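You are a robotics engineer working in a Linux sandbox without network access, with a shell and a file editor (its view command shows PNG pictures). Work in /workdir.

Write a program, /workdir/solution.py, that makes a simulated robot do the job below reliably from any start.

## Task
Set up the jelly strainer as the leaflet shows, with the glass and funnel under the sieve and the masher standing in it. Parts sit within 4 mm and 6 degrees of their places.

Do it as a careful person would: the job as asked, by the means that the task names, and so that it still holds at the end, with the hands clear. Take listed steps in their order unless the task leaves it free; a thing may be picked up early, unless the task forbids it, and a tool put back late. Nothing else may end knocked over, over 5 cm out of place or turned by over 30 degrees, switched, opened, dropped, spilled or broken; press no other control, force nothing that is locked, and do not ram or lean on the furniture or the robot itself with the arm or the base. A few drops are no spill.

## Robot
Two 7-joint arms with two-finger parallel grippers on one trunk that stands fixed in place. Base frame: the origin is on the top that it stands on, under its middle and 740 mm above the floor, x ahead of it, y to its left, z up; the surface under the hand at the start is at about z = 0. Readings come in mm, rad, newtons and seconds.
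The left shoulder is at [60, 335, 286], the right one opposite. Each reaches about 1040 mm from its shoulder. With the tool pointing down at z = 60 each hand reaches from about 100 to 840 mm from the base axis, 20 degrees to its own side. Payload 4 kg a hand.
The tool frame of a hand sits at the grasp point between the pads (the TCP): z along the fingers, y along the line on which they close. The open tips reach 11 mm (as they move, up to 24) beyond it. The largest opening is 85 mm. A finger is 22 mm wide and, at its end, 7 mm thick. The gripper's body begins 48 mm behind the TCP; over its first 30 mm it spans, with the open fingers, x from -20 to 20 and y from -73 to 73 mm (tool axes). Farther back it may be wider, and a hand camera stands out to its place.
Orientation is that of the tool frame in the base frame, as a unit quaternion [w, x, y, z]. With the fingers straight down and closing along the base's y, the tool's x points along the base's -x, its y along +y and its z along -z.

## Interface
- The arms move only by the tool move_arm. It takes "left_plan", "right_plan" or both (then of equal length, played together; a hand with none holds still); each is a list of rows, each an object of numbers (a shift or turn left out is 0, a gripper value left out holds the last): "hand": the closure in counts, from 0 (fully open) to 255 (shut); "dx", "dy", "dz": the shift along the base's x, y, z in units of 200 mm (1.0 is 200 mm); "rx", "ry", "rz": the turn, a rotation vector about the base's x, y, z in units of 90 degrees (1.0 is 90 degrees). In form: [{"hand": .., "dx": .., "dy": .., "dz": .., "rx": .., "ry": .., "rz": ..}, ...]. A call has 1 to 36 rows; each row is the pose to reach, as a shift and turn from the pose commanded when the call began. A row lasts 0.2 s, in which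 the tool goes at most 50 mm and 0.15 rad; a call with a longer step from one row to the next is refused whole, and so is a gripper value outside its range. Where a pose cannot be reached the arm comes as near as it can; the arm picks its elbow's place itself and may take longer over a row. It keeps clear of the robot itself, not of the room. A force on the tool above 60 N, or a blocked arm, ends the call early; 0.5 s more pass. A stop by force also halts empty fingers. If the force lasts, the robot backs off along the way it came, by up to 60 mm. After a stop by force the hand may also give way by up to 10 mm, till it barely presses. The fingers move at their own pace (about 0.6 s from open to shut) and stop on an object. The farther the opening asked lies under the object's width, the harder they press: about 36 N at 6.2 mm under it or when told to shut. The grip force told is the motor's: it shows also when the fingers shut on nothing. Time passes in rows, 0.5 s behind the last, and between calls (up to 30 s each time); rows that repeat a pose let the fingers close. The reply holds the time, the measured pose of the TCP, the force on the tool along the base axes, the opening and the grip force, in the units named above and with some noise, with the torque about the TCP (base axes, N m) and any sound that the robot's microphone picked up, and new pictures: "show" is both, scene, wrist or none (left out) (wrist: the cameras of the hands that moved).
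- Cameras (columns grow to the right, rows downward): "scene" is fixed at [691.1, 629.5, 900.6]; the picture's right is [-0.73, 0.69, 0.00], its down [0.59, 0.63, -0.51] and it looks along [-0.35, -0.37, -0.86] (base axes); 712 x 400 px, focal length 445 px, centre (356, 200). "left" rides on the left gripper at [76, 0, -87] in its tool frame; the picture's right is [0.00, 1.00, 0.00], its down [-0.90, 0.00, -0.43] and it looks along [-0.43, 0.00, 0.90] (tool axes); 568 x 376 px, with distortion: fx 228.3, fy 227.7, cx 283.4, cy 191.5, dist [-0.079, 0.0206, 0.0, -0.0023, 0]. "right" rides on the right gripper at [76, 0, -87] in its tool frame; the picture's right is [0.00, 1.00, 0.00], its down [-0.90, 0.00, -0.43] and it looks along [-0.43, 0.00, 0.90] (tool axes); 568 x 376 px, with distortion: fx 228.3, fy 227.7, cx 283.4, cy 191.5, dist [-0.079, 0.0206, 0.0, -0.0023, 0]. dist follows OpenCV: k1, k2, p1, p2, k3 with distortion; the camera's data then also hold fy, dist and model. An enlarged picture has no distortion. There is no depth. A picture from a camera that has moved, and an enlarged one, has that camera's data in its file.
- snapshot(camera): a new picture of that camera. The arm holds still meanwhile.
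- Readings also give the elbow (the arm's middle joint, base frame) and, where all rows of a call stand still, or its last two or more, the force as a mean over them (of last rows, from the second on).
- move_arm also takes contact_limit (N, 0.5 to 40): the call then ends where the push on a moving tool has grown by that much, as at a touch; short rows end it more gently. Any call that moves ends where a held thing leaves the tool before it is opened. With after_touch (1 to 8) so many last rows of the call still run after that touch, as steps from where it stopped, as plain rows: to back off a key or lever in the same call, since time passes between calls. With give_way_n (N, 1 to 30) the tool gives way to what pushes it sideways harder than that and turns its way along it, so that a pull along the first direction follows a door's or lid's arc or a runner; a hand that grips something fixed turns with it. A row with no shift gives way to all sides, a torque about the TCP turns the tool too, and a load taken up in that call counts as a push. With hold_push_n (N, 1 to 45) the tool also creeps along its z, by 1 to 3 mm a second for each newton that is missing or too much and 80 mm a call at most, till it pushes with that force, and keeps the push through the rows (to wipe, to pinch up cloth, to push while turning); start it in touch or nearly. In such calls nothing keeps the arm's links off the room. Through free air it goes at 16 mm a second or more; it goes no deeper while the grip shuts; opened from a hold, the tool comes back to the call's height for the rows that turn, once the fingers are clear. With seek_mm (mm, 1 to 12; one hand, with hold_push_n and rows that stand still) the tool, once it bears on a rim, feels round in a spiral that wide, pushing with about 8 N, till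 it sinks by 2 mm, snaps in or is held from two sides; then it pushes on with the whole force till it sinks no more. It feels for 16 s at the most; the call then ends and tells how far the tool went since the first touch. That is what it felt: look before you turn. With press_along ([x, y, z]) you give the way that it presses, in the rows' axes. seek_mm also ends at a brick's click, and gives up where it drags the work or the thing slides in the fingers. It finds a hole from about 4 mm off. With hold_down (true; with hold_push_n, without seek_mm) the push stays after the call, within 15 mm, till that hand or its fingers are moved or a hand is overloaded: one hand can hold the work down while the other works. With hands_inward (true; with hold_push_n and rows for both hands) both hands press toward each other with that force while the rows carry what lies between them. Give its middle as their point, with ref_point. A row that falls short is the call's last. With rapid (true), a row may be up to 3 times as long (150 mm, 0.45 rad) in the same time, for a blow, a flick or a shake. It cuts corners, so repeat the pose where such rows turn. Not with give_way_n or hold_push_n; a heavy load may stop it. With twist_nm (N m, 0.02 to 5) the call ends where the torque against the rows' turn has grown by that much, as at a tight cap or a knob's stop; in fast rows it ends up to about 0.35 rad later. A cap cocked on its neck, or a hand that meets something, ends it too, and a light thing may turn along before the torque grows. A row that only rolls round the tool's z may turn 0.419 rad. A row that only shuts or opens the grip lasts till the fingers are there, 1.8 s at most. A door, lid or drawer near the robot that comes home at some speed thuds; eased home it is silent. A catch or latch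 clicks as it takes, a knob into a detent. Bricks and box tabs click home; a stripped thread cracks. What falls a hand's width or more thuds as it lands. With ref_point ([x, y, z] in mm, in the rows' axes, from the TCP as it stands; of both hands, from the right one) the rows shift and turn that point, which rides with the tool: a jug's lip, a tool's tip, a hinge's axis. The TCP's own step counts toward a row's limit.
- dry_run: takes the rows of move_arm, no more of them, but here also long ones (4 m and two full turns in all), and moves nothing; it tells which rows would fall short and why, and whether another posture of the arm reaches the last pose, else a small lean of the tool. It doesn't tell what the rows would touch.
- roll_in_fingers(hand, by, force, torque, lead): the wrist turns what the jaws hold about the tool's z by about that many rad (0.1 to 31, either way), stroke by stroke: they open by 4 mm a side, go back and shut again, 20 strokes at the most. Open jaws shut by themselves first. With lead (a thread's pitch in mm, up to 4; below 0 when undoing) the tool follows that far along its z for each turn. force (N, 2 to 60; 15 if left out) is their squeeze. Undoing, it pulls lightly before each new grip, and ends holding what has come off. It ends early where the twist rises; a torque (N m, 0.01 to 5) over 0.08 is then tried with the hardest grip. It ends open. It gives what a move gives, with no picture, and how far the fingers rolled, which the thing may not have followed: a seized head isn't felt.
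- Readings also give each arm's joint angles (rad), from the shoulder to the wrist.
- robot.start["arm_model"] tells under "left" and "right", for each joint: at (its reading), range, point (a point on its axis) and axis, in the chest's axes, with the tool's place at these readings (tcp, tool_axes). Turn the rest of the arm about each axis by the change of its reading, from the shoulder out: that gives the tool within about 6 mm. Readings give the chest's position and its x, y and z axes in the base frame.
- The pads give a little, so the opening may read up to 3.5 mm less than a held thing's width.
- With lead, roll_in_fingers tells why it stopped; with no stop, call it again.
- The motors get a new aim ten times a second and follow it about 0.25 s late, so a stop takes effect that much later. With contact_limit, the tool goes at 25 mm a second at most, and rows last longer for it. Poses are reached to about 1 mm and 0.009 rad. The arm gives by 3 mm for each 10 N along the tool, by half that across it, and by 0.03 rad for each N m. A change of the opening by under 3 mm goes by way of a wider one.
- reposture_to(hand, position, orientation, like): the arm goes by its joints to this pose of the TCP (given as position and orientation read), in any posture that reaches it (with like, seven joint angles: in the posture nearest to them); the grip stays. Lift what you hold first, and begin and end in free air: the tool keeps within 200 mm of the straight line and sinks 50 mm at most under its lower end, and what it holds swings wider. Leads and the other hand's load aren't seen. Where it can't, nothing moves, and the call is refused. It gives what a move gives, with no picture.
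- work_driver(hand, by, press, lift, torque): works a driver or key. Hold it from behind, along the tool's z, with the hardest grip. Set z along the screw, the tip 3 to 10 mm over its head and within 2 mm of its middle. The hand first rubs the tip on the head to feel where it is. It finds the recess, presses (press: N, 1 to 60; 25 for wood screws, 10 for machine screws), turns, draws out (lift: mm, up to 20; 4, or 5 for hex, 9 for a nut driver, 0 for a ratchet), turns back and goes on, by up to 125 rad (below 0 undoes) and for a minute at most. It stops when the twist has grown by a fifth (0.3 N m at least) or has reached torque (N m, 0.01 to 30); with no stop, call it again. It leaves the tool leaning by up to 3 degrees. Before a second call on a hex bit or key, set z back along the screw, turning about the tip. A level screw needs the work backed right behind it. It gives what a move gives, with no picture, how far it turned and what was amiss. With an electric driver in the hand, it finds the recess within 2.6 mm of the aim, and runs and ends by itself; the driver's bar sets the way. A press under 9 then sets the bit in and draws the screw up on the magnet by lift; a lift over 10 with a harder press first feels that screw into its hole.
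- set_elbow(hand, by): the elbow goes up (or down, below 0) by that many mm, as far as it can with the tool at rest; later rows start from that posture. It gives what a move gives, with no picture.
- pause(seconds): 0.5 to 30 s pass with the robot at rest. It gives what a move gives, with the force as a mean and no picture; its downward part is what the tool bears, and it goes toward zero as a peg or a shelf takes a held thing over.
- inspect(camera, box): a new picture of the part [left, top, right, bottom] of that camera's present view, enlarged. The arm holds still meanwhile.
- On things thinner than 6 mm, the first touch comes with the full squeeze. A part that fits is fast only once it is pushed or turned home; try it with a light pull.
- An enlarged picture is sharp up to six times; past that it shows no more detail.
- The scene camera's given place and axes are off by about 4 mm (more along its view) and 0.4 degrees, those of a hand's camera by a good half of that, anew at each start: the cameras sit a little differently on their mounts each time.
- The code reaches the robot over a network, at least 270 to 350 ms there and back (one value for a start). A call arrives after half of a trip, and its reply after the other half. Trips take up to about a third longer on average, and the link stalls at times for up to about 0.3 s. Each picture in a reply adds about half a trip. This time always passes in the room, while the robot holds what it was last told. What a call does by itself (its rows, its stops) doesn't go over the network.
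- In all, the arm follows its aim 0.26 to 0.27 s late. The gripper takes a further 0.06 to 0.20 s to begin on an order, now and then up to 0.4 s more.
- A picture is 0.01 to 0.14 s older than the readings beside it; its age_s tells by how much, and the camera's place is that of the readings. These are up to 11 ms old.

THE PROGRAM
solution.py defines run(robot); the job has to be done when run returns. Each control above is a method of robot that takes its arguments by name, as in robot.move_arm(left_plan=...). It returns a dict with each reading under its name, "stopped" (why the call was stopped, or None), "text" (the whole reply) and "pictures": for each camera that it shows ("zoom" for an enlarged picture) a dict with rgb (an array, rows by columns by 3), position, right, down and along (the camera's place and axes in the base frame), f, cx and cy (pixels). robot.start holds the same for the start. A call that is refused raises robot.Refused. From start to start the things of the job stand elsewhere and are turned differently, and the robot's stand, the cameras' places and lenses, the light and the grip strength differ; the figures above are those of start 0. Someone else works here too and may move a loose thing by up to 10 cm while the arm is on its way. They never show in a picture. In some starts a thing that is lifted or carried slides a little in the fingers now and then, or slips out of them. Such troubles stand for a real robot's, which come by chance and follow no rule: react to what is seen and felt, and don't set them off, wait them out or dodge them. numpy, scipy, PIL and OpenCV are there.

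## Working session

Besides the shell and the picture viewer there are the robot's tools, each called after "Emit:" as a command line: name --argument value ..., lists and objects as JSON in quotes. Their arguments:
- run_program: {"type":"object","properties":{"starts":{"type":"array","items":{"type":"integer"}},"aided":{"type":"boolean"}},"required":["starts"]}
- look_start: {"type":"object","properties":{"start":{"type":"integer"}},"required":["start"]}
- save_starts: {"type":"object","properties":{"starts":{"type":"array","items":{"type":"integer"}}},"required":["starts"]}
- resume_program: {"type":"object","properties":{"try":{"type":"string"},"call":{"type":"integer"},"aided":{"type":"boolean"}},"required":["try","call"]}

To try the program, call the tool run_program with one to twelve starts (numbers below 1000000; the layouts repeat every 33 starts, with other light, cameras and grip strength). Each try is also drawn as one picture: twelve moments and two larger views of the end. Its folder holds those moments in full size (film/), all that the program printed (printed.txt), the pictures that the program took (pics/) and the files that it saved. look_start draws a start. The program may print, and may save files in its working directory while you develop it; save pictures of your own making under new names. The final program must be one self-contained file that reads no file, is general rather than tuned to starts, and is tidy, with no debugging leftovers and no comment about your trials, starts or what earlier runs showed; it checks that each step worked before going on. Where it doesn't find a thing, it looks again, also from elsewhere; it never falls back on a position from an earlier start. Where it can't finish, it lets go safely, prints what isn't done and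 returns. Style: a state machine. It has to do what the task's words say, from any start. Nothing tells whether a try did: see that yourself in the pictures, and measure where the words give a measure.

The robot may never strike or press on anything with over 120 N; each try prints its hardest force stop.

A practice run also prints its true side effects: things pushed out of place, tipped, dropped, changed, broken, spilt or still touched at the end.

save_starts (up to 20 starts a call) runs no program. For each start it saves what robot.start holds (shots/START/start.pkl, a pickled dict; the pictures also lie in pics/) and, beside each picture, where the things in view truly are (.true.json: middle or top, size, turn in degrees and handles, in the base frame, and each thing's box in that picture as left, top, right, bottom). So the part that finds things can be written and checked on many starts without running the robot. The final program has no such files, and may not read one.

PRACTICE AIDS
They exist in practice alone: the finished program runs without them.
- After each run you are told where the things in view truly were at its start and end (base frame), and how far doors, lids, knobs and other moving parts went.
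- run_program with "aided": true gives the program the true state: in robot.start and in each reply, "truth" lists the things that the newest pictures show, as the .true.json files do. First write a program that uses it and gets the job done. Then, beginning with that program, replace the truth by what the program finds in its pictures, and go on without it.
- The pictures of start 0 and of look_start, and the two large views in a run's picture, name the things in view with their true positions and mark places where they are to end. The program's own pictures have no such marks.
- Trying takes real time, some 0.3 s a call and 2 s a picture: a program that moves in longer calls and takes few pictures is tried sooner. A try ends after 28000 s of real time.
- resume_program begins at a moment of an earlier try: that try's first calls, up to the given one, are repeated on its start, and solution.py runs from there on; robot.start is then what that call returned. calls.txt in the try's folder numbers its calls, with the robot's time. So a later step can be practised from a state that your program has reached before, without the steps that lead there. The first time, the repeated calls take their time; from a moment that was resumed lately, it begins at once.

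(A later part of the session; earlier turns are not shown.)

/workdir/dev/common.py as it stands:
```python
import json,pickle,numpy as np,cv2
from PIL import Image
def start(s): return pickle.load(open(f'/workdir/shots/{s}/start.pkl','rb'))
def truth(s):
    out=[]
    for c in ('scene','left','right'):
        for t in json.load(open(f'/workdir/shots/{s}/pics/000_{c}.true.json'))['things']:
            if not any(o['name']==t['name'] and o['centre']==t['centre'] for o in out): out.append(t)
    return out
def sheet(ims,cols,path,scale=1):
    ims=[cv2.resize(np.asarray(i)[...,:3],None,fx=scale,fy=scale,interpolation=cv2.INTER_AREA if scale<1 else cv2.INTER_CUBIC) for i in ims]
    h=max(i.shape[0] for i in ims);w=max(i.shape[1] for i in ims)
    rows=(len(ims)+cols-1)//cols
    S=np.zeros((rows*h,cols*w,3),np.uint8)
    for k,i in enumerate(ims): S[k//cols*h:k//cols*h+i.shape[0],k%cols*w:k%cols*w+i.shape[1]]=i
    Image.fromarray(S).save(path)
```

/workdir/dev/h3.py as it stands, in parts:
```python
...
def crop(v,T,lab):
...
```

Emit:
run_program --starts '[242,243,244,245,246,247,248,249,250,251,252,253]'

```text
start 242: the program ran to its end; ended at 442 s after 213 calls; force stops 0; side effects: none; picture: runs/041_start242/film.png
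truly, at the start (base frame, mm): strainer foot middle [212.0, 165.0, 24.0], turned -83.0 degrees; strainer leg middle [378.0, 419.0, 107.0], turned -114.0 degrees; strainer leg middle [358.0, 374.0, 107.0], turned -114.0 degrees; strainer leg middle [337.0, 328.0, 107.0], turned -114.0 degrees; jelly glass middle [239.0, 356.0, 39.0], turned -93.0 degrees; jam funnel middle [106.0, 454.0, 23.0], turned 116.0 degrees; sieve hoop middle [146.0, -102.0, 8.0], turned 168.0 degrees; cone sieve middle [372.0, -77.0, 42.0], turned -168.0 degrees; wooden masher middle [370.0, 213.0, 61.0], turned 32.0 degrees; leg block middle [358.0, 374.0, 19.0], turned -114.0 degrees; leaflet middle [598.0, 204.0, 133.0], turned -96.0 degrees; stewing pan middle [530.0, 655.0, 46.0], turned 75.0 degrees; windfall quince middle [553.0, -276.0, 42.0], turned -90.0 degrees
truly, at the end (base frame, mm): strainer foot middle [212.0, 165.0, 24.0], turned -83.0 degrees; strainer leg middle [185.0, 100.0, 112.0], turned -112.0 degrees; strainer leg middle [169.0, 221.0, 112.0], turned -55.0 degrees; strainer leg middle [282.0, 174.0, 112.0], turned -129.0 degrees; jelly glass middle [211.0, 164.0, 52.0], turned -93.0 degrees; jam funnel middle [210.0, 164.0, 100.0], turned 33.0 degrees; sieve hoop middle [207.0, 153.0, 199.0], turned 158.0 degrees; cone sieve middle [212.0, 164.0, 180.0], turned -169.0 degrees; wooden masher middle [213.0, 164.0, 203.0], turned 31.0 degrees; windfall quince middle [471.0, -361.0, 42.0], turned 10.0 degrees
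The strainer is set up.

start 243: the program ran to its end; ended at 418 s after 214 calls; force stops 0; side effects: none; picture: runs/041_start243/film.png
truly, at the start (base frame, mm): strainer foot middle [277.0, 119.0, 24.0], turned -95.0 degrees; strainer leg middle [368.0, 381.0, 107.0], turned -96.0 degrees; strainer leg middle [363.0, 331.0, 107.0], turned -96.0 degrees; strainer leg middle [358.0, 282.0, 107.0], turned -96.0 degrees; jelly glass middle [205.0, 263.0, 39.0], turned -71.0 degrees; jam funnel middle [148.0, 423.0, 23.0], turned 98.0 degrees; sieve hoop middle [156.0, -116.0, 8.0], turned -85.0 degrees; cone sieve middle [324.0, -226.0, 42.0], turned 152.0 degrees; wooden masher middle [459.0, 228.0, 61.0], turned -67.0 degrees; stewing pan middle [580.0, 605.0, 46.0], turned 75.0 degrees; leg block middle [363.0, 331.0, 19.0], turned -96.0 degrees; leaflet middle [646.0, 151.0, 133.0], turned -93.0 degrees
truly, at the end (base frame, mm): strainer foot middle [277.0, 119.0, 24.0], turned -95.0 degrees; strainer leg middle [237.0, 61.0, 112.0], turned -90.0 degrees; strainer leg middle [248.0, 182.0, 112.0], turned -90.0 degrees; strainer leg middle [347.0, 112.0, 112.0], turned -96.0 degrees; jelly glass middle [277.0, 118.0, 52.0], turned -69.0 degrees; jam funnel middle [276.0, 117.0, 100.0], turned 97.0 degrees; sieve hoop middle [291.0, 117.0, 199.0], turned -95.0 degrees; cone sieve middle [278.0, 119.0, 180.0], turned 151.0 degrees; wooden masher middle [279.0, 118.0, 203.0], turned -65.0 degrees; leg block middle [363.0, 331.0, 19.0], turned -96.0 degrees; windfall quince middle [521.0, -411.0, 42.0], turned 10.0 degrees
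The strainer is set up.

start 244: the program ran to its end; ended at 646 s after 294 calls; force stops 0; side effects: none; picture: runs/041_start244/film.png
truly, at the start (base frame, mm): strainer foot middle [357.0, -112.0, 24.0], turned -86.0 degrees; strainer leg middle [340.0, 160.0, 107.0], turned -90.0 degrees; strainer leg middle [340.0, 110.0, 107.0], turned -90.0 degrees; strainer leg middle [340.0, 60.0, 107.0], turned -90.0 degrees; jelly glass middle [433.0, 56.0, 39.0], turned -160.0 degrees; jam funnel middle [220.0, 139.0, 23.0], turned 35.0 degrees; sieve hoop middle [94.0, -177.0, 8.0], turned 97.0 degrees; cone sieve middle [247.0, -353.0, 42.0], turned 116.0 degrees; wooden masher middle [426.0, -280.0, 61.0], turned 87.0 degrees; leg block middle [340.0, 110.0, 19.0], turned -90.0 degrees; leaflet middle [624.0, -138.0, 133.0], turned -100.0 degrees
truly, at the end (base frame, mm): strainer foot middle [357.0, -112.0, 24.0], turned -86.0 degrees; strainer leg middle [326.0, -175.0, 112.0], turned -85.0 degrees; strainer leg middle [319.0, -54.0, 112.0], turned -90.0 degrees; strainer leg middle [427.0, -108.0, 112.0], turned -83.0 degrees; jelly glass middle [358.0, -112.0, 52.0], turned -156.0 degrees; jam funnel middle [358.0, -111.0, 100.0], turned 35.0 degrees; sieve hoop middle [352.0, -124.0, 199.0], turned 154.0 degrees; cone sieve middle [359.0, -111.0, 180.0], turned 119.0 degrees; wooden masher middle [358.0, -111.0, 203.0], turned 86.0 degrees; leg block middle [340.0, 110.0, 19.0], turned -90.0 degrees
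carry: stopped in row 8 (right hand): the held thing left the tool; the commanded pose is now the measured one
lay_down: the glass had to be put down for a new grip
The strainer is set up.

start 245: the program ran to its end; ended at 545 s after 259 calls; force stops 0; side effects: none; picture: runs/041_start245/film.png
truly, at the start (base frame, mm): strainer foot middle [293.0, 324.0, 24.0], turned 15.0 degrees; strainer leg middle [667.0, 329.0, 107.0], turned -166.0 degrees; strainer leg middle [619.0, 317.0, 107.0], turned -166.0 degrees; strainer leg middle [570.0, 305.0, 107.0], turned -166.0 degrees; jelly glass middle [461.0, 475.0, 39.0], turned -131.0 degrees; jam funnel middle [494.0, 210.0, 23.0], turned -176.0 degrees; sieve hoop middle [139.0, 112.0, 8.0], turned 32.0 degrees; cone sieve middle [262.0, -20.0, 42.0], turned 101.0 degrees; wooden masher middle [370.0, 114.0, 61.0], turned 97.0 degrees; leaflet middle [673.0, 1.0, 133.0], turned -136.0 degrees; leg block middle [619.0, 317.0, 19.0], turned -166.0 degrees
truly, at the end (base frame, mm): strainer foot middle [293.0, 324.0, 24.0], turned 15.0 degrees; strainer leg middle [244.0, 274.0, 112.0], turned -172.0 degrees; strainer leg middle [275.0, 391.0, 112.0], turned -166.0 degrees; strainer leg middle [361.0, 306.0, 112.0], turned -166.0 degrees; jelly glass middle [292.0, 323.0, 52.0], turned -144.0 degrees; jam funnel middle [291.0, 323.0, 100.0], turned -172.0 degrees; sieve hoop middle [290.0, 337.0, 199.0], turned 16.0 degrees; cone sieve middle [293.0, 324.0, 180.0], turned 102.0 degrees; wooden masher middle [295.0, 325.0, 203.0], turned 99.0 degrees; windfall quince middle [338.0, -303.0, 42.0], turned -135.0 degrees; windfall quince middle [219.0, -305.0, 42.0], turned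 -35.0 degrees; windfall quince middle [295.0, -405.0, 37.0], turned -85.0 degrees
approach: the sieve is not where it was
The strainer is set up.

start 246: the program ran to its end; ended at 555 s after 260 calls; force stops 0; side effects: none; picture: runs/041_start246/film.png
truly, at the start (base frame, mm): strainer foot middle [247.0, 100.0, 24.0], turned -90.0 degrees; strainer leg middle [323.0, 368.0, 107.0], turned -91.0 degrees; strainer leg middle [322.0, 318.0, 107.0], turned -91.0 degrees; strainer leg middle [321.0, 268.0, 107.0], turned -91.0 degrees; jelly glass middle [230.0, 278.0, 39.0], turned 29.0 degrees; jam funnel middle [186.0, 433.0, 23.0], turned 9.0 degrees; sieve hoop middle [233.0, -85.0, 8.0], turned -90.0 degrees; cone sieve middle [387.0, -206.0, 42.0], turned -8.0 degrees; wooden masher middle [255.0, -241.0, 61.0], turned 113.0 degrees; stewing pan middle [580.0, 605.0, 46.0], turned 75.0 degrees; leaflet middle [498.0, 120.0, 133.0], turned -96.0 degrees; leg block middle [322.0, 318.0, 19.0], turned -91.0 degrees
truly, at the end (base frame, mm): strainer foot middle [247.0, 100.0, 24.0], turned -90.0 degrees; strainer leg middle [212.0, 39.0, 112.0], turned -91.0 degrees; strainer leg middle [212.0, 161.0, 112.0], turned -91.0 degrees; strainer leg middle [317.0, 100.0, 112.0], turned -85.0 degrees; jelly glass middle [247.0, 101.0, 52.0], turned -1.0 degrees; jam funnel middle [248.0, 100.0, 100.0], turned 9.0 degrees; sieve hoop middle [260.0, 99.0, 199.0], turned -90.0 degrees; cone sieve middle [247.0, 99.0, 180.0], turned -5.0 degrees; wooden masher middle [249.0, 99.0, 203.0], turned 122.0 degrees; leg block middle [322.0, 318.0, 19.0], turned -91.0 degrees; windfall quince middle [521.0, -411.0, 42.0], turned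 10.0 degrees
approach: the hoop is not where it was
The strainer is set up.

start 247: the program ran to its end; ended at 431 s after 214 calls; force stops 0; side effects: none; picture: runs/041_start247/film.png
truly, at the start (base frame, mm): strainer foot middle [212.0, 93.0, 24.0], turned -93.0 degrees; strainer leg middle [380.0, 353.0, 107.0], turned -86.0 degrees; strainer leg middle [383.0, 303.0, 107.0], turned -86.0 degrees; strainer leg middle [387.0, 253.0, 107.0], turned -86.0 degrees; jelly glass middle [167.0, 267.0, 39.0], turned 141.0 degrees; jam funnel middle [391.0, 136.0, 23.0], turned 64.0 degrees; sieve hoop middle [141.0, -165.0, 8.0], turned 152.0 degrees; cone sieve middle [316.0, -267.0, 42.0], turned -11.0 degrees; wooden masher middle [428.0, -66.0, 61.0], turned 20.0 degrees; stewing pan middle [580.0, 605.0, 46.0], turned 75.0 degrees; leg block middle [383.0, 303.0, 19.0], turned -86.0 degrees; leaflet middle [606.0, 210.0, 133.0], turned -94.0 degrees
truly, at the end (base frame, mm): strainer foot middle [212.0, 93.0, 24.0], turned -93.0 degrees; strainer leg middle [173.0, 34.0, 112.0], turned -86.0 degrees; strainer leg middle [180.0, 155.0, 112.0], turned -86.0 degrees; strainer leg middle [282.0, 88.0, 112.0], turned -86.0 degrees; jelly glass middle [212.0, 92.0, 52.0], turned 126.0 degrees; jam funnel middle [212.0, 91.0, 100.0], turned 64.0 degrees; sieve hoop middle [205.0, 82.0, 199.0], turned 147.0 degrees; cone sieve middle [214.0, 93.0, 180.0], turned -11.0 degrees; wooden masher middle [213.0, 93.0, 203.0], turned 21.0 degrees; windfall quince middle [521.0, -411.0, 42.0], turned 10.0 degrees; leg block middle [383.0, 303.0, 19.0], turned -86.0 degrees
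The strainer is set up.

start 248: the program ran to its end; ended at 460 s after 229 calls; force stops 0; side effects: none; picture: runs/041_start248/film.png
truly, at the start (base frame, mm): strainer foot middle [395.0, 272.0, 24.0], turned -136.0 degrees; strainer leg middle [638.0, 428.0, 107.0], turned -125.0 degrees; strainer leg middle [609.0, 387.0, 107.0], turned -125.0 degrees; strainer leg middle [580.0, 346.0, 107.0], turned -125.0 degrees; jelly glass middle [524.0, 199.0, 39.0], turned -159.0 degrees; jam funnel middle [405.0, 489.0, 23.0], turned 99.0 degrees; sieve hoop middle [139.0, 131.0, 8.0], turned -110.0 degrees; cone sieve middle [254.0, -20.0, 42.0], turned 59.0 degrees; wooden masher middle [402.0, 30.0, 61.0], turned 154.0 degrees; leaflet middle [620.0, -24.0, 133.0], turned -148.0 degrees; leg block middle [609.0, 387.0, 19.0], turned -125.0 degrees; windfall quince middle [338.0, -303.0, 42.0], turned -135.0 degrees
truly, at the end (base frame, mm): strainer foot middle [395.0, 272.0, 24.0], turned -136.0 degrees; strainer leg middle [327.0, 254.0, 112.0], turned -126.0 degrees; strainer leg middle [414.0, 339.0, 112.0], turned -126.0 degrees; strainer leg middle [444.0, 222.0, 112.0], turned -125.0 degrees; jelly glass middle [395.0, 272.0, 52.0], turned -163.0 degrees; jam funnel middle [396.0, 272.0, 100.0], turned 100.0 degrees; sieve hoop middle [405.0, 263.0, 199.0], turned -136.0 degrees; cone sieve middle [397.0, 271.0, 180.0], turned 60.0 degrees; wooden masher middle [397.0, 270.0, 203.0], turned 154.0 degrees; windfall quince middle [338.0, -303.0, 42.0], turned -135.0 degrees; windfall quince middle [219.0, -305.0, 42.0], turned -35.0 degrees; windfall quince middle [295.0, -405.0, 37.0], turned -85.0 degrees
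The strainer is set up.

start 249: the program ran to its end; ended at 498 s after 239 calls; force stops 0; side effects: none; picture: runs/041_start249/film.png
truly, at the start (base frame, mm): strainer foot middle [378.0, 287.0, 24.0], turned -135.0 degrees; strainer leg middle [638.0, 312.0, 107.0], turned -116.0 degrees; strainer leg middle [616.0, 267.0, 107.0], turned -116.0 degrees; strainer leg middle [594.0, 222.0, 107.0], turned -116.0 degrees; jelly glass middle [560.0, 599.0, 39.0], turned 148.0 degrees; jam funnel middle [442.0, 130.0, 23.0], turned -45.0 degrees; sieve hoop middle [176.0, 161.0, 8.0], turned -111.0 degrees; cone sieve middle [386.0, -116.0, 42.0], turned -129.0 degrees; wooden masher middle [327.0, 109.0, 61.0], turned 135.0 degrees; leaflet middle [705.0, 16.0, 133.0], turned -133.0 degrees; leg block middle [616.0, 267.0, 19.0], turned -116.0 degrees; windfall quince middle [337.0, -303.0, 42.0], turned -135.0 degrees
truly, at the end (base frame, mm): strainer foot middle [378.0, 287.0, 24.0], turned -135.0 degrees; strainer leg middle [311.0, 268.0, 112.0], turned -116.0 degrees; strainer leg middle [396.0, 355.0, 112.0], turned -116.0 degrees; strainer leg middle [428.0, 238.0, 112.0], turned -116.0 degrees; jelly glass middle [379.0, 286.0, 52.0], turned 148.0 degrees; jam funnel middle [378.0, 287.0, 100.0], turned -45.0 degrees; sieve hoop middle [387.0, 278.0, 199.0], turned -134.0 degrees; cone sieve middle [379.0, 286.0, 180.0], turned -129.0 degrees; wooden masher middle [378.0, 287.0, 203.0], turned 135.0 degrees; windfall quince middle [337.0, -303.0, 42.0], turned -135.0 degrees; windfall quince middle [219.0, -305.0, 42.0], turned -35.0 degrees; windfall quince middle [295.0, -405.0, 37.0], turned -85.0 degrees
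approach: the hoop is not where it was
The strainer is set up.

start 250: the program ran to its end; ended at 420 s after 212 calls; force stops 0; side effects: none; picture: runs/041_start250/film.png
truly, at the start (base frame, mm): strainer foot middle [233.0, 9.0, 24.0], turned -97.0 degrees; strainer leg middle [361.0, 255.0, 107.0], turned -100.0 degrees; strainer leg middle [352.0, 206.0, 107.0], turned -100.0 degrees; strainer leg middle [343.0, 157.0, 107.0], turned -100.0 degrees; jelly glass middle [56.0, 162.0, 39.0], turned 11.0 degrees; jam funnel middle [213.0, 335.0, 23.0], turned -43.0 degrees; sieve hoop middle [207.0, -243.0, 8.0], turned 71.0 degrees; cone sieve middle [425.0, -222.0, 42.0], turned -165.0 degrees; wooden masher middle [446.0, 3.0, 61.0], turned 118.0 degrees; leg block middle [352.0, 206.0, 19.0], turned -100.0 degrees; leaflet middle [617.0, 81.0, 133.0], turned -85.0 degrees; windfall quince middle [603.0, -426.0, 42.0], turned -90.0 degrees; windfall quince middle [521.0, -511.0, 42.0], turned 10.0 degrees; windfall quince middle [645.0, -528.0, 37.0], turned -40.0 degrees; stewing pan middle [580.0, 505.0, 46.0], turned 75.0 degrees
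truly, at the end (base frame, mm): strainer foot middle [233.0, 9.0, 24.0], turned -97.0 degrees; strainer leg middle [190.0, -46.0, 112.0], turned -101.0 degrees; strainer leg middle [206.0, 74.0, 112.0], turned -100.0 degrees; strainer leg middle [302.0, 0.0, 112.0], turned -100.0 degrees; jelly glass middle [233.0, 9.0, 52.0], turned 11.0 degrees; jam funnel middle [233.0, 9.0, 100.0], turned -43.0 degrees; sieve hoop middle [228.0, 21.0, 199.0], turned 22.0 degrees; cone sieve middle [234.0, 9.0, 180.0], turned -166.0 degrees; wooden masher middle [233.0, 9.0, 203.0], turned 118.0 degrees; leg block middle [352.0, 206.0, 19.0], turned -100.0 degrees
The strainer is set up.

start 251: the program ran to its end; ended at 618 s after 294 calls; force stops 0; side effects: none; picture: runs/041_start251/film.png
truly, at the start (base frame, mm): strainer foot middle [216.0, 300.0, 24.0], turned -87.0 degrees; strainer leg middle [381.0, 594.0, 107.0], turned -121.0 degrees; strainer leg middle [355.0, 551.0, 107.0], turned -121.0 degrees; strainer leg middle [330.0, 508.0, 107.0], turned -121.0 degrees; jelly glass middle [409.0, 361.0, 39.0], turned 158.0 degrees; jam funnel middle [138.0, 509.0, 23.0], turned -163.0 degrees; sieve hoop middle [159.0, 69.0, 8.0], turned -163.0 degrees; cone sieve middle [384.0, 5.0, 42.0], turned -179.0 degrees; wooden masher middle [416.0, 194.0, 61.0], turned -90.0 degrees; leg block middle [356.0, 551.0, 19.0], turned -121.0 degrees; leaflet middle [613.0, 235.0, 133.0], turned -88.0 degrees; windfall quince middle [603.0, -126.0, 42.0], turned -90.0 degrees; windfall quince middle [521.0, -211.0, 42.0], turned 10.0 degrees
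truly, at the end (base frame, mm): strainer foot middle [216.0, 300.0, 24.0], turned -87.0 degrees; strainer leg middle [184.0, 238.0, 112.0], turned -121.0 degrees; strainer leg middle [178.0, 359.0, 112.0], turned -166.0 degrees; strainer leg middle [286.0, 304.0, 112.0], turned -151.0 degrees; jelly glass middle [217.0, 300.0, 52.0], turned -157.0 degrees; jam funnel middle [218.0, 300.0, 100.0], turned 141.0 degrees; sieve hoop middle [210.0, 289.0, 199.0], turned 153.0 degrees; cone sieve middle [218.0, 301.0, 180.0], turned -180.0 degrees; wooden masher middle [218.0, 300.0, 203.0], turned -89.0 degrees; windfall quince middle [521.0, -211.0, 42.0], turned 10.0 degrees
approach: the funnel is not where it was
grasp: the fingers, 0 mm apart, do not hold the sieve
The strainer is set up.

start 252: the program ran to its end; ended at 518 s after 249 calls; force stops 0; side effects: none; picture: runs/041_start252/film.png
truly, at the start (base frame, mm): strainer foot middle [265.0, -62.0, 24.0], turned 90.0 degrees; strainer leg middle [214.0, 256.0, 107.0], turned -87.0 degrees; strainer leg middle [217.0, 206.0, 107.0], turned -87.0 degrees; strainer leg middle [220.0, 156.0, 107.0], turned -87.0 degrees; jelly glass middle [399.0, 163.0, 39.0], turned -140.0 degrees; jam funnel middle [93.0, 186.0, 23.0], turned 176.0 degrees; sieve hoop middle [67.0, -155.0, 8.0], turned -89.0 degrees; cone sieve middle [276.0, -287.0, 42.0], turned -122.0 degrees; wooden masher middle [443.0, -83.0, 61.0], turned 31.0 degrees; leaflet middle [591.0, 44.0, 133.0], turned -89.0 degrees; leg block middle [217.0, 206.0, 19.0], turned -87.0 degrees; stewing pan middle [530.0, 455.0, 46.0], turned 75.0 degrees; windfall quince middle [553.0, -476.0, 42.0], turned -90.0 degrees
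truly, at the end (base frame, mm): strainer foot middle [265.0, -62.0, 24.0], turned 90.0 degrees; strainer leg middle [195.0, -62.0, 112.0], turned -85.0 degrees; strainer leg middle [301.0, -2.0, 112.0], turned -84.0 degrees; strainer leg middle [300.0, -123.0, 112.0], turned -85.0 degrees; jelly glass middle [266.0, -62.0, 52.0], turned -139.0 degrees; jam funnel middle [265.0, -62.0, 100.0], turned 176.0 degrees; sieve hoop middle [271.0, -52.0, 199.0], turned -30.0 degrees; cone sieve middle [265.0, -63.0, 180.0], turned -126.0 degrees; wooden masher middle [265.0, -60.0, 203.0], turned 31.0 degrees; leg block middle [217.0, 206.0, 19.0], turned -87.0 degrees; windfall quince middle [471.0, -561.0, 42.0], turned 10.0 degrees; stewing pan middle [530.0, 455.0, 46.0], turned 75.0 degrees
insert: the sieve stopped 4 mm short of its seat
The strainer is set up.

start 253: the program ran to its end; ended at 482 s after 232 calls; force stops 0; side effects: none; picture: runs/041_start253/film.png
truly, at the start (base frame, mm): strainer foot middle [385.0, 260.0, 24.0], turned -55.0 degrees; strainer leg middle [698.0, 299.0, 107.0], turned -168.0 degrees; strainer leg middle [649.0, 289.0, 107.0], turned -168.0 degrees; strainer leg middle [600.0, 279.0, 107.0], turned -168.0 degrees; jelly glass middle [467.0, 64.0, 39.0], turned -89.0 degrees; jam funnel middle [479.0, 610.0, 23.0], turned -14.0 degrees; sieve hoop middle [130.0, 165.0, 8.0], turned -2.0 degrees; cone sieve middle [219.0, -116.0, 42.0], turned -148.0 degrees; wooden masher middle [294.0, 13.0, 61.0], turned -91.0 degrees; leaflet middle [683.0, 6.0, 133.0], turned -128.0 degrees; leg block middle [649.0, 289.0, 19.0], turned -168.0 degrees; windfall quince middle [337.0, -303.0, 42.0], turned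 -135.0 degrees; windfall quince middle [219.0, -305.0, 42.0], turned -35.0 degrees
truly, at the end (base frame, mm): strainer foot middle [385.0, 260.0, 24.0], turned -55.0 degrees; strainer leg middle [392.0, 190.0, 112.0], turned -168.0 degrees; strainer leg middle [322.0, 289.0, 112.0], turned -168.0 degrees; strainer leg middle [443.0, 300.0, 112.0], turned -168.0 degrees; jelly glass middle [385.0, 259.0, 52.0], turned -89.0 degrees; jam funnel middle [385.0, 258.0, 100.0], turned -15.0 degrees; sieve hoop middle [396.0, 267.0, 199.0], turned -55.0 degrees; cone sieve middle [386.0, 260.0, 180.0], turned -148.0 degrees; wooden masher middle [386.0, 258.0, 203.0], turned -91.0 degrees; windfall quince middle [337.0, -303.0, 42.0], turned -135.0 degrees; windfall quince middle [219.0, -305.0, 42.0], turned -35.0 degrees; windfall quince middle [295.0, -405.0, 37.0], turned -85.0 degrees
insert: the leg stopped 34 mm short of its seat
The strainer is set up.
```

```bash
cd /workdir; mkdir -p dev/bak3; cp src/* dev/bak3/; cp solution.py dev/bak3/solution_final_run041.py; ls runs/040_start0 runs/040_start0/film; cat dev/tools.py | head -60
```

```text
runs/040_start0:
calls.txt
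film
film.png
fits.pkl
log.txt
pics
printed.txt
solution.py

runs/040_start0/film:
00_0s.png
01_41s.png
02_100s.png
03_145s.png
04_201s.png
05_338s.png
06_493s.png
07_774s.png
08_912s.png
09_1079s.png
10_1362s.png
11_1522s.png
from common import *
from sol import *
import glob,time
np.set_printoptions(precision=2,suppress=True,linewidth=170)
def pic(run,n,kind='zoom'):
    d=glob.glob(f'/workdir/runs/{run:03d}_*')[0] if isinstance(run,int) else run
    p=json.load(open(f'{d}/pics/{n:03d}_{kind}.json'))
    p['rgb']=np.array(Image.open(f'{d}/pics/{n:03d}_{kind}.png'))[...,:3]
    return p
def toolof(d,h):
    w,x,y,z=d[h+'_orientation'];return frame(d[h+'_position'],Rotation.from_quat([x,y,z,w]).as_matrix())
def startviews(s):
    d=start(s);return [View(d['pictures'][h],camera_frame(d['pictures'][h]),toolof(d,h),85) for h in('left','right')]
NAMES={'strainer foot':FOOT,'sieve hoop':HOOP,'jam funnel':FUNNEL,'jelly glass':GLASS,'cone sieve':SIEVE,'wooden masher':MASHER,'leg block':BLOCK,'strainer leg':LEG,'windfall quince':QUINCE,'leaflet':LEAFLET}
def truepose(t):
    k=NAMES.get(t['name']);c=np.array(t['centre']);y=t['yaw']*DEG
    if k is HOOP: c=c-12.3*heading(y+np.pi/2)
    if k in(HOOP,FOOT): y+=np.pi/2
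    return upright(c[0],c[1],max(0,t['foot_top_z'][0]),y)
def overlay(v,items,sc=1,im=None):
    im=cv2.resize(v.picture['rgb'],None,fx=sc,fy=sc,interpolation=cv2.INTER_CUBIC) if im is None else im
    for pieces,pose,col in items:
        for u in v.project(visible_outline(v,pieces,pose,())[0]): cv2.circle(im,tuple(int(round((a+.5)*sc-.5)) for a in u),1 if sc>1.2 else 0,col,-1)
    return im
def rundir(run,s=None): return sorted(glob.glob(f'/workdir/runs/{run:03d}_start{"*" if s is None else s}'))[0]
def data(run,s=None): return pickle.load(open(rundir(run,s)+'/fits.pkl','rb'))
def deser(ps):
    import sol
    out=[]
    for n,d in ps:
        o=object.__new__(getattr(sol,n));o.__dict__.update(d);out.append(o)
    return out
def fitpic(f,sc=1,guess=False):
    v=View(*f['view']);im=cv2.resize(v.picture['rgb'],None,fx=sc,fy=sc,interpolation=cv2.INTER_CUBIC)
    for pose,col in ([(f['guess'],(255,0,255))] if guess else [])+[(f['pose'],(0,255,0))]:
        for u in v.project(visible_outline(v,deser(f['pieces']),pose,[(deser(p),w) for p,w in f['others']])[0]): cv2.circle(im,tuple(int(round((a+.5)*sc-.5)) for a in u),1,col,-1)
    return im
def layout(s):
    T={}
    for q in sorted(int(x.split('/')[-1]) for x in glob.glob('/workdir/shots/*')):
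        if q%33==s%33:
            for t in truth(q):
                k=NAMES.get(t['name'])
                if k and not any(gap(truepose(t),p)<10 for p in T.get(k,[])): T.setdefault(k,[]).append(truepose(t))
    if BLOCK not in T: T[BLOCK]=[upright(306,-93,0,93*DEG)]
    return T
KINDS={k.name:k for k in NAMES.values()}
def drops():
    return [dict(r,run=d.split('/')[-2]) for d in sorted(glob.glob('/workdir/runs/*/drops.pkl')) for r in pickle.load(open(d,'rb')) if r.get('zoom')]
```

View /workdir/runs/041_start251/film.png

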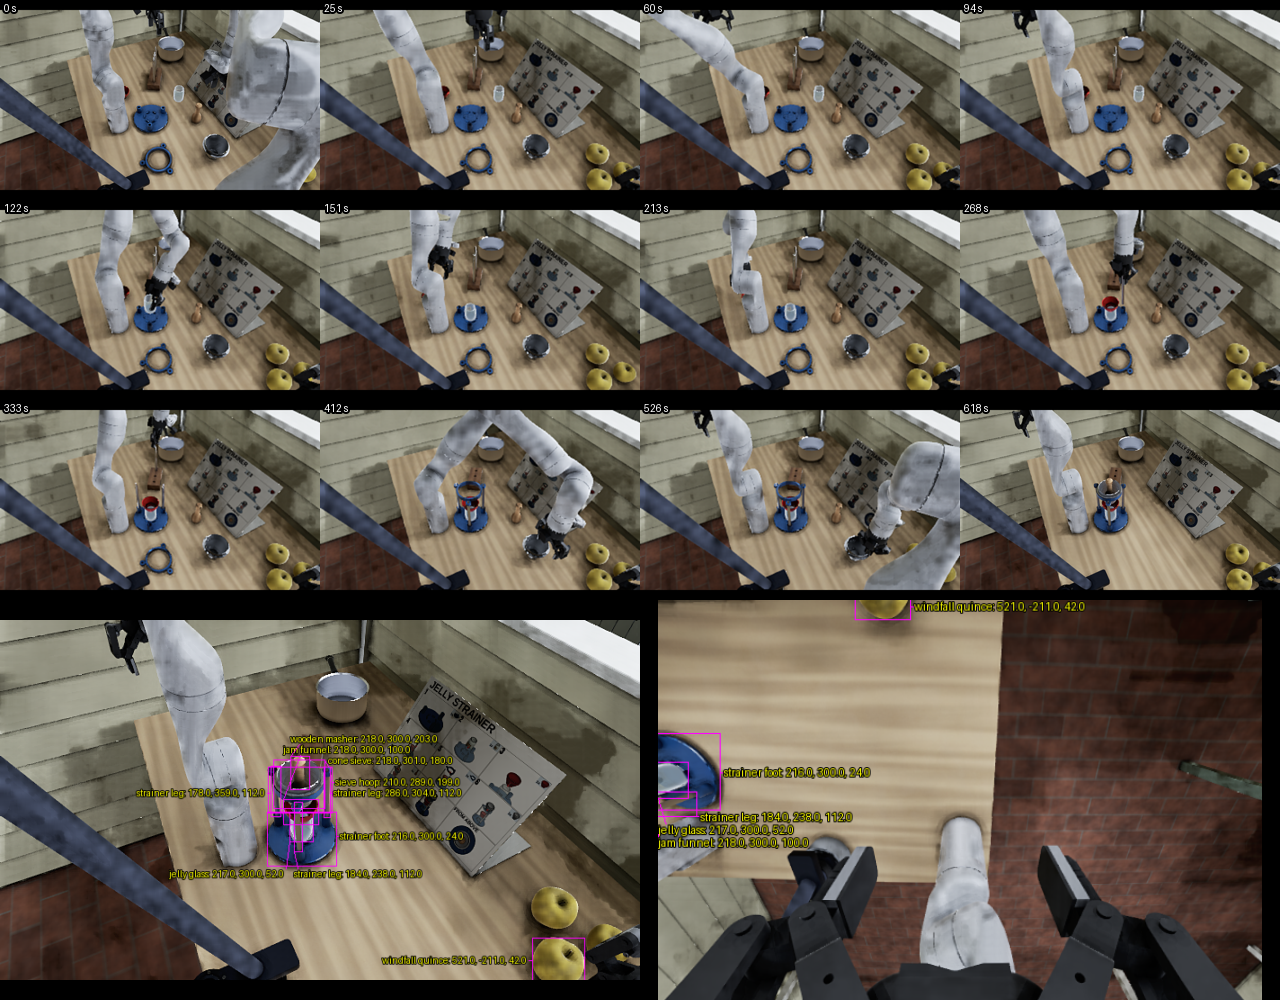

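```bash
cd /workdir; python - <<'E'
from PIL import Image
ims=[Image.open(f'runs/040_start{s}/film.png').crop((0,600,1280,1000)) for s in (0,5)]
o=Image.new('RGB',(1280,800))
for i,m in enumerate(ims): o.paste(m,(0,400*i))
o.save('v/a.png')
E
sed -n 60,100p dev/tools.py; grep wide runs/040_start0/log.txt | tail -11 | cut -c1-330
```

```text
[337 749]   wide mas[-42,-335,25]l106:0.36 mas[145,-507,61]l12:0.33 mas[6,-290,76]l174:0.37 mas[436,186,202]l5:0.42 mas[349,6,19]l88:0.08 mas[-42,-336,25]l107:0.36 mas[567,514,18]l92:0.33 mas[517,350,75]l174:0.40
[366 840]   wide mas[407,199,21]l106:0.55 mas[171,-530,61]l14:0.31 mas[-43,-320,14]l92:0.33 mas[434,185,199]l2:0.41 mas[354,12,17]l97:0.09 mas[576,510,18]l103:0.33 mas[167,-541,57]l168:0.38 mas[-43,-320,14]l92:0.33
[389 914]   wide mas[411,201,32]l85:0.60 mas[-41,-335,25]l107:0.34 mas[75,-510,58]l15:0.32 mas[436,187,68]l3:0.76 mas[353,11,29]l94:0.08 mas[574,510,12]l102:0.34 mas[-37,-330,32]l92:0.35 mas[79,-514,25]l88:0.29
[410 988]   wide mas[439,162,24]l92:0.67 mas[-32,-317,16]l84:0.37 mas[137,-500,17]l99:0.32 mas[437,191,196]l12:0.50 mas[350,12,24]l92:0.08 mas[-40,-339,62]l12:0.32 mas[574,509,21]l103:0.35 mas[517,351,72]l173:0.43
[431 1049]   wide mas[446,162,24]l98:0.45 mas[-37,-329,27]l87:0.33 mas[170,-529,62]l13:0.33 mas[433,174,211]l13:0.51 mas[353,9,27]l97:0.07 mas[579,522,22]l103:0.33 mas[-37,-329,27]l87:0.33 mas[163,-504,74]l171:0.30
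[452 1118]   wide mas[438,154,25]l92:0.52 mas[81,-511,16]l95:0.31 mas[-43,-330,31]l91:0.36 mas[431,187,197]l6:0.42 mas[347,8,19]l86:0.09 mas[562,518,26]l94:0.36 mas[-34,-352,39]l94:0.35 mas[86,-534,65]l12:0.35
[475 1194]   wide mas[441,162,25]l95:0.51 mas[-35,-329,29]l85:0.34 mas[135,-490,64]l17:0.33 mas[434,186,201]l2:0.42 mas[350,10,19]l91:0.08 mas[-35,-330,29]l85:0.34 mas[578,510,19]l99:0.33 mas[515,347,75]l175:0.40
[497 1272]   wide mas[427,164,24]l90:0.52 mas[-40,-329,23]l85:0.34 mas[171,-529,63]l14:0.33 mas[434,186,200]l4:0.41 mas[351,11,22]l91:0.09 mas[575,504,16]l94:0.34 mas[-40,-329,23]l85:0.34 mas[176,-532,20]l102:0.29
[518 1329]   wide mas[458,175,21]l104:0.51 mas[-25,-339,62]l174:0.34 mas[520,348,69]l170:0.40 mas[439,190,197]l11:0.46 mas[355,5,27]l97:0.07 mas[572,503,15]l95:0.38 mas[-43,-304,10]l102:0.35 mas[516,476,17]l93:0.51
[540 1406]   wide mas[458,191,22]l104:0.51 mas[-42,-335,27]l105:0.36 mas[127,-513,54]l2:0.30 mas[434,186,199]l2:0.42 mas[349,7,19]l87:0.08 mas[-40,-335,29]l102:0.36 mas[574,519,22]l87:0.33 mas[513,348,74]l169:0.38
[562 1480]   wide mas[433,163,25]l91:0.55 mas[-41,-334,27]l106:0.33 mas[168,-528,64]l11:0.32 mas[433,174,209]l13:0.53 mas[353,8,17]l95:0.08 mas[580,509,21]l97:0.30 mas[529,513,26]l99:0.38 mas[-42,-338,52]l175:0.32
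```

View /workdir/v/a.png

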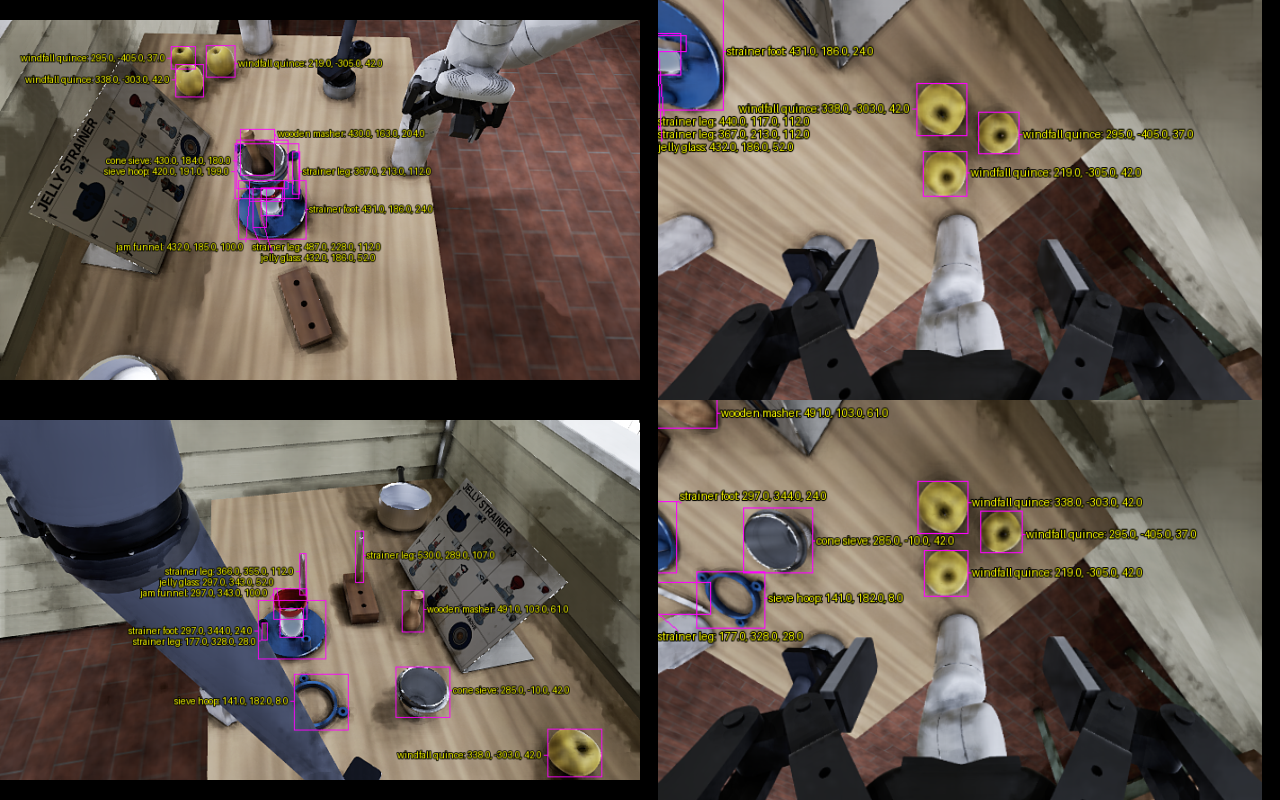

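```bash
cd /workdir/dev; cat fall2.py; cat mock.py; cat mkresume.py z_resume.py; grep -h "left the tool\|do not hold" ../runs/0{24,25,26,30,41}_*/printed.txt | cut -c1-60 | sort | uniq -c
```

```text
from tools import *
import sys
K={k.name:k for k in NAMES.values()}
def f(d):
    out=[]
    for i,x in enumerate(pickle.load(open(d+'/fits.pkl','rb'))['fits']):
        if not any(x['spread']) and x.get('truth') and x['name'] in K and 'views' in x:
            k=K[x['name']];T=[t for t in x['truth'] if t['name'].endswith(k.name) and np.linalg.norm(t['centre']-place(x['guess'],k.middle))<50]
            if not T or any(o[0]==k.name and o[1]==T[0]['centre'] for o in out): continue
            t0=time.process_time();n=fit_fallen([View(*v) for v in x['views']],k,x['guess'],[(deser(p),w) for p,w in x['others']])
            e=lambda p:min((round(float(np.linalg.norm(t['centre']-place(p,k.middle)))-12.3*(k is HOOP)),round(abs(lean_of(p)/DEG-t['tilt']))) for t in T)
            out.append((k.name,T[0]['centre'],d[14:],i,e(x['pose']),e(n.pose),round(float(n.match),2),round(time.process_time()-t0)))
    return out
if __name__=='__main__':
    from multiprocessing import Pool
    with Pool(2) as P: R=sum(P.map(f,[d for d in sorted(glob.glob('/workdir/runs/0[2-9]*')) if glob.glob(d+'/fits.pkl')],1),[])
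    bad=[r for r in R if max(r[4]+r[5])>4];print(len(R),'cases',sum(r[0]=='leg' for r in R),'legs; max cpu',max(r[-1] for r in R))
    for r in bad:print(r)
from tools import *
import sol,sys,io,contextlib
class Refused(Exception):pass
class Fake:
    Refused=Refused
    def __init__(s,n):
        s.start=d=start(n);ch=frame(d["chest position"], np.array(d["chest axes"]).T)
        s.c={h:Chain(d['arm_model'][h],ch) for h in('left','right')};s.q={h:np.array(d[h+'_joint angles']) for h in s.c};s.T={h:toolof(d,h) for h in s.c};s.w={h:85. for h in s.c};s.t=0;s.elb=0
        s.M={h:np.linalg.inv(s.T[h])@camera_frame(d['pictures'][h]) for h in s.c};s.minslack=9;s.minroom=99
    def rep(s,text=''):
        r=dict(stopped=None,text=text)
        for h in s.c:
            x,y,z,w=Rotation.from_matrix(s.T[h][:3,:3]).as_quat()
            r.update({h+'_position':s.T[h][:3,3].copy(),h+'_orientation':[w,x,y,z],h+'_joint angles':s.q[h],h+'_gripper_width':s.w[h],h+'_contact_force':[0,0,0]})
        return r
    def move_arm(s,**k):
        h='left' if 'left_plan' in k else 'right';T0=s.T[h];text='';s.t+=.9
        for r in k[h+'_plan']:
            T=frame(T0[:3,3]+200*np.array([r['dx'],r['dy'],r['dz']]),Rotation.from_rotvec(np.pi/2*np.array([r['rx'],r['ry'],r['rz']])).as_matrix()@T0[:3,:3])
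            assert np.linalg.norm(T[:3,3]-s.T[h][:3,3])<=50 and Rotation.from_matrix(T[:3,:3]@s.T[h][:3,:3].T).magnitude()<=.15
            q,sl=s.c[h].converge(s.q[h][None],tool_pose(T)[None],3);s.q[h]=q[0];s.T[h]=T;s.t+=.2
            s.minslack=min(s.minslack,sl[0])
            if sl[0]<0:text='out of reach';print('OOR',q[0],tool_pose(T))
            if 'hand' in r: s.w[h]=85*(1-r['hand']/255) if r['hand']<255 else np.mean(s.job.grip.widths)
        return s.rep(text)
    def pause(s,**k): s.t+=.9;return s.rep()
    def set_elbow(s,hand,by):
        q=s.c[hand].posture(tool_pose(s.T[hand])[None])[0][0];s.q[hand]=s.q[hand]+wrap(q-s.q[hand]);s.t+=3;s.elb+=1;return s.rep()
    def reposture_to(s,hand,position,orientation,like):
        s.q[hand]=np.array(like);s.T[hand]=frame(position,Rotation.from_quat(np.roll(orientation,-1)).as_matrix());s.t+=8;s.elb+=1;return s.rep()
    def snapshot(s,camera,box=None):
        C=s.T[camera]@s.M[camera];p=dict(s.start['pictures'][camera],position=C[:3,3],right=C[:3,0],down=C[:3,1],along=C[:3,2]);s.t+=.5
        return dict(pictures={camera:p,'zoom':p})
    inspect=snapshot
WALL={1:790,2:790,3:400,4:590,7:750,10:890,11:840,12:790,13:590,15:790,16:790,19:690,20:990,21:640,24:690,26:690,32:690,8:690,23:590,27:690,29:690,30:640}
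def trial(n,seed=0):
    T=layout(n);rng=np.random.default_rng(abs(seed)*100+n)
    if seed>0:
        for k in(GLASS,FUNNEL,HOOP,SIEVE,MASHER,FOOT):
            for _ in range(30):
                p=frame(heading(rng.uniform(0,7))*rng.uniform(30,100))@T[k][0];B=Bench();B.poses={a:b[0] for a,b in T.items() if a not in(k,LEG)}
                if clearance(B.obstacles()+[Rod((60,y,0),(60,y,99),50) for y in(330,-330)],(p[:3,3]+5*UP)[None],0)>k.radius+15 and p[0,3]>-40:T[k]=[p];break
    sol.fit_outline=lambda v,p,g,*a,**k:Fit(g,.9,100)
    sol.calibrate=lambda v,m,g:(m,g[0],0)
    Survey.find=lambda self,kind,*a:T[kind][0]
    Survey.candidates=lambda self,kind,*a:[(p,1) for p in T.get(QUINCE,[])]
    Survey.clutter=lambda self,t:[Slab(upright(c['centre'][0]-20,c['centre'][1]-35),100,radius=95) for q in (n%33,n%33+33) if glob.glob(f'/workdir/shots/{q}') for c in truth(q) if 'pan' in c['name']][:1]
    Survey.wall=lambda self,o:WALL.get(n%33,np.inf) if o>0 else np.inf
    Survey.bare=np.clip(np.minimum(TABLE[...,0]+60,650-abs(TABLE[...,1])),0,999)
    if seed==-1:return T
    R=Fake(n);J=R.job=Job(R);used=[];g=J.grasp
    def grasp(): used.append(J.arm.side[0]+(f'{J.arm.pose[4]/DEG:.0f}' if abs(J.arm.pose[4])>.05 else ''));return g()
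    J.grasp=grasp;o=io.StringIO();t=time.time()
    with contextlib.redirect_stdout(o):J.run()
    return f"{n}/{seed} {' '.join(used)} t{R.t:.0f} e{R.elb} cpu{time.time()-t:.0f} sl{R.minslack:.2f} "+o.getvalue().replace('The strainer is set up.\n','').replace('\n','; ')[:230]
def f(a):return trial(*a)
if __name__=='__main__':
    from multiprocessing import Pool
    seed=int(sys.argv[1]);ns=[int(a) for a in sys.argv[2:]] or list(range(33))+[36,69,135]
    with Pool(2) as P:
        for r in P.imap(f,[(n,seed) for n in ns]):print(r,flush=True)
# usage: mkresume.py RUN START NBUILT [extra file]: solution.py that takes up the job with the next part fallen
from tools import *
import sys,re,os
run,s,nb=map(int,sys.argv[1:4]);L=open(rundir(run,s)+'/log.txt').read()
cal=[[list(map(float,g.split())) for g in m] for m in re.findall(r'calib \[(.*?)\] \[(.*?)\]',L)]
foot=[f for f in data(run,s)['fits'] if f['name']=='foot'][-1]['pose'];wall=re.findall(r'stock .* (\S+) \S+\n',L)[0]
os.system('sh build.sh dev')
open('../solution.py','a').write(f'''
_init = Job.__init__
def _resumed(self, robot):
    robot.start['pictures'] = {{h: robot.snapshot(camera=h)['pictures'][h] for h in ('left', 'right')}}
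    Survey.wall = lambda s, o: float('{wall}') if o > 0 else np.inf
    _init(self, robot); B = self.bench
    B.built = {{s: s.seat for s in STEPS[:{nb}]}}; B.stocked = B.stocked[:{max(0,min(3,4-nb))}]
    B.upset[STEPS[{nb}].kind] = []; B.poses[FOOT] = upright({foot[0,3]}, {foot[1,3]}, 0, {yaw_of(foot)})
    for arm, (t, r) in zip(self.team.free, {cal}):
        arm.calibrated = True; arm.mount = arm.mount @ frame(t, Rotation.from_rotvec(np.array(r) * DEG).as_matrix())
Job.__init__ = _resumed
_next = Job.next_step
Job.next_step = lambda self: State.DONE if len(self.bench.built) > {int(sys.argv[4]) if sys.argv[4:] else nb} else _next(self)
''')

_init = Job.__init__
def _resumed(self, robot):
    robot.start['pictures'] = {h: robot.snapshot(camera=h)['pictures'][h] for h in ('left', 'right')}
    _init(self, robot); self.team.free = list(self.team.arms); self.bench.walls = [Slab(upright(0, 990), 2000, (2000, 200))]
    B = self.bench
    B.built = {s: s.seat for s in STEPS[:6]}; B.stocked = []
    B.upset[SIEVE] = [upright(304, 14, 84) @ frame(axes=FINGERS_DOWN)]; B.poses[FOOT] = upright(246.7, 100.2, 0, 0)
    for arm, (t, r) in zip(self.team.arms, (([-2.91, .25, -1.34], [-.18, .19, -.17]), ([1.01, .39, 5.42], [-.09, -.09, -.21]))):
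        arm.calibrated = True; arm.mount = arm.mount @ frame(t, Rotation.from_rotvec(np.array(r) * DEG).as_matrix())
    B.poses[FOOT] = upright(246.7, 100.2, 0, _YAW)
Job.__init__ = _resumed
_YAW = 0.0017646453051725442
      1 carry: stopped in row 17 (right hand): the held thing left t
      1 carry: stopped in row 7 (left hand): the held thing left the
      1 carry: stopped in row 8 (left hand): the held thing left the
      5 carry: stopped in row 8 (right hand): the held thing left th
      2 grasp: the fingers, 0 mm apart, do not hold the sieve
```

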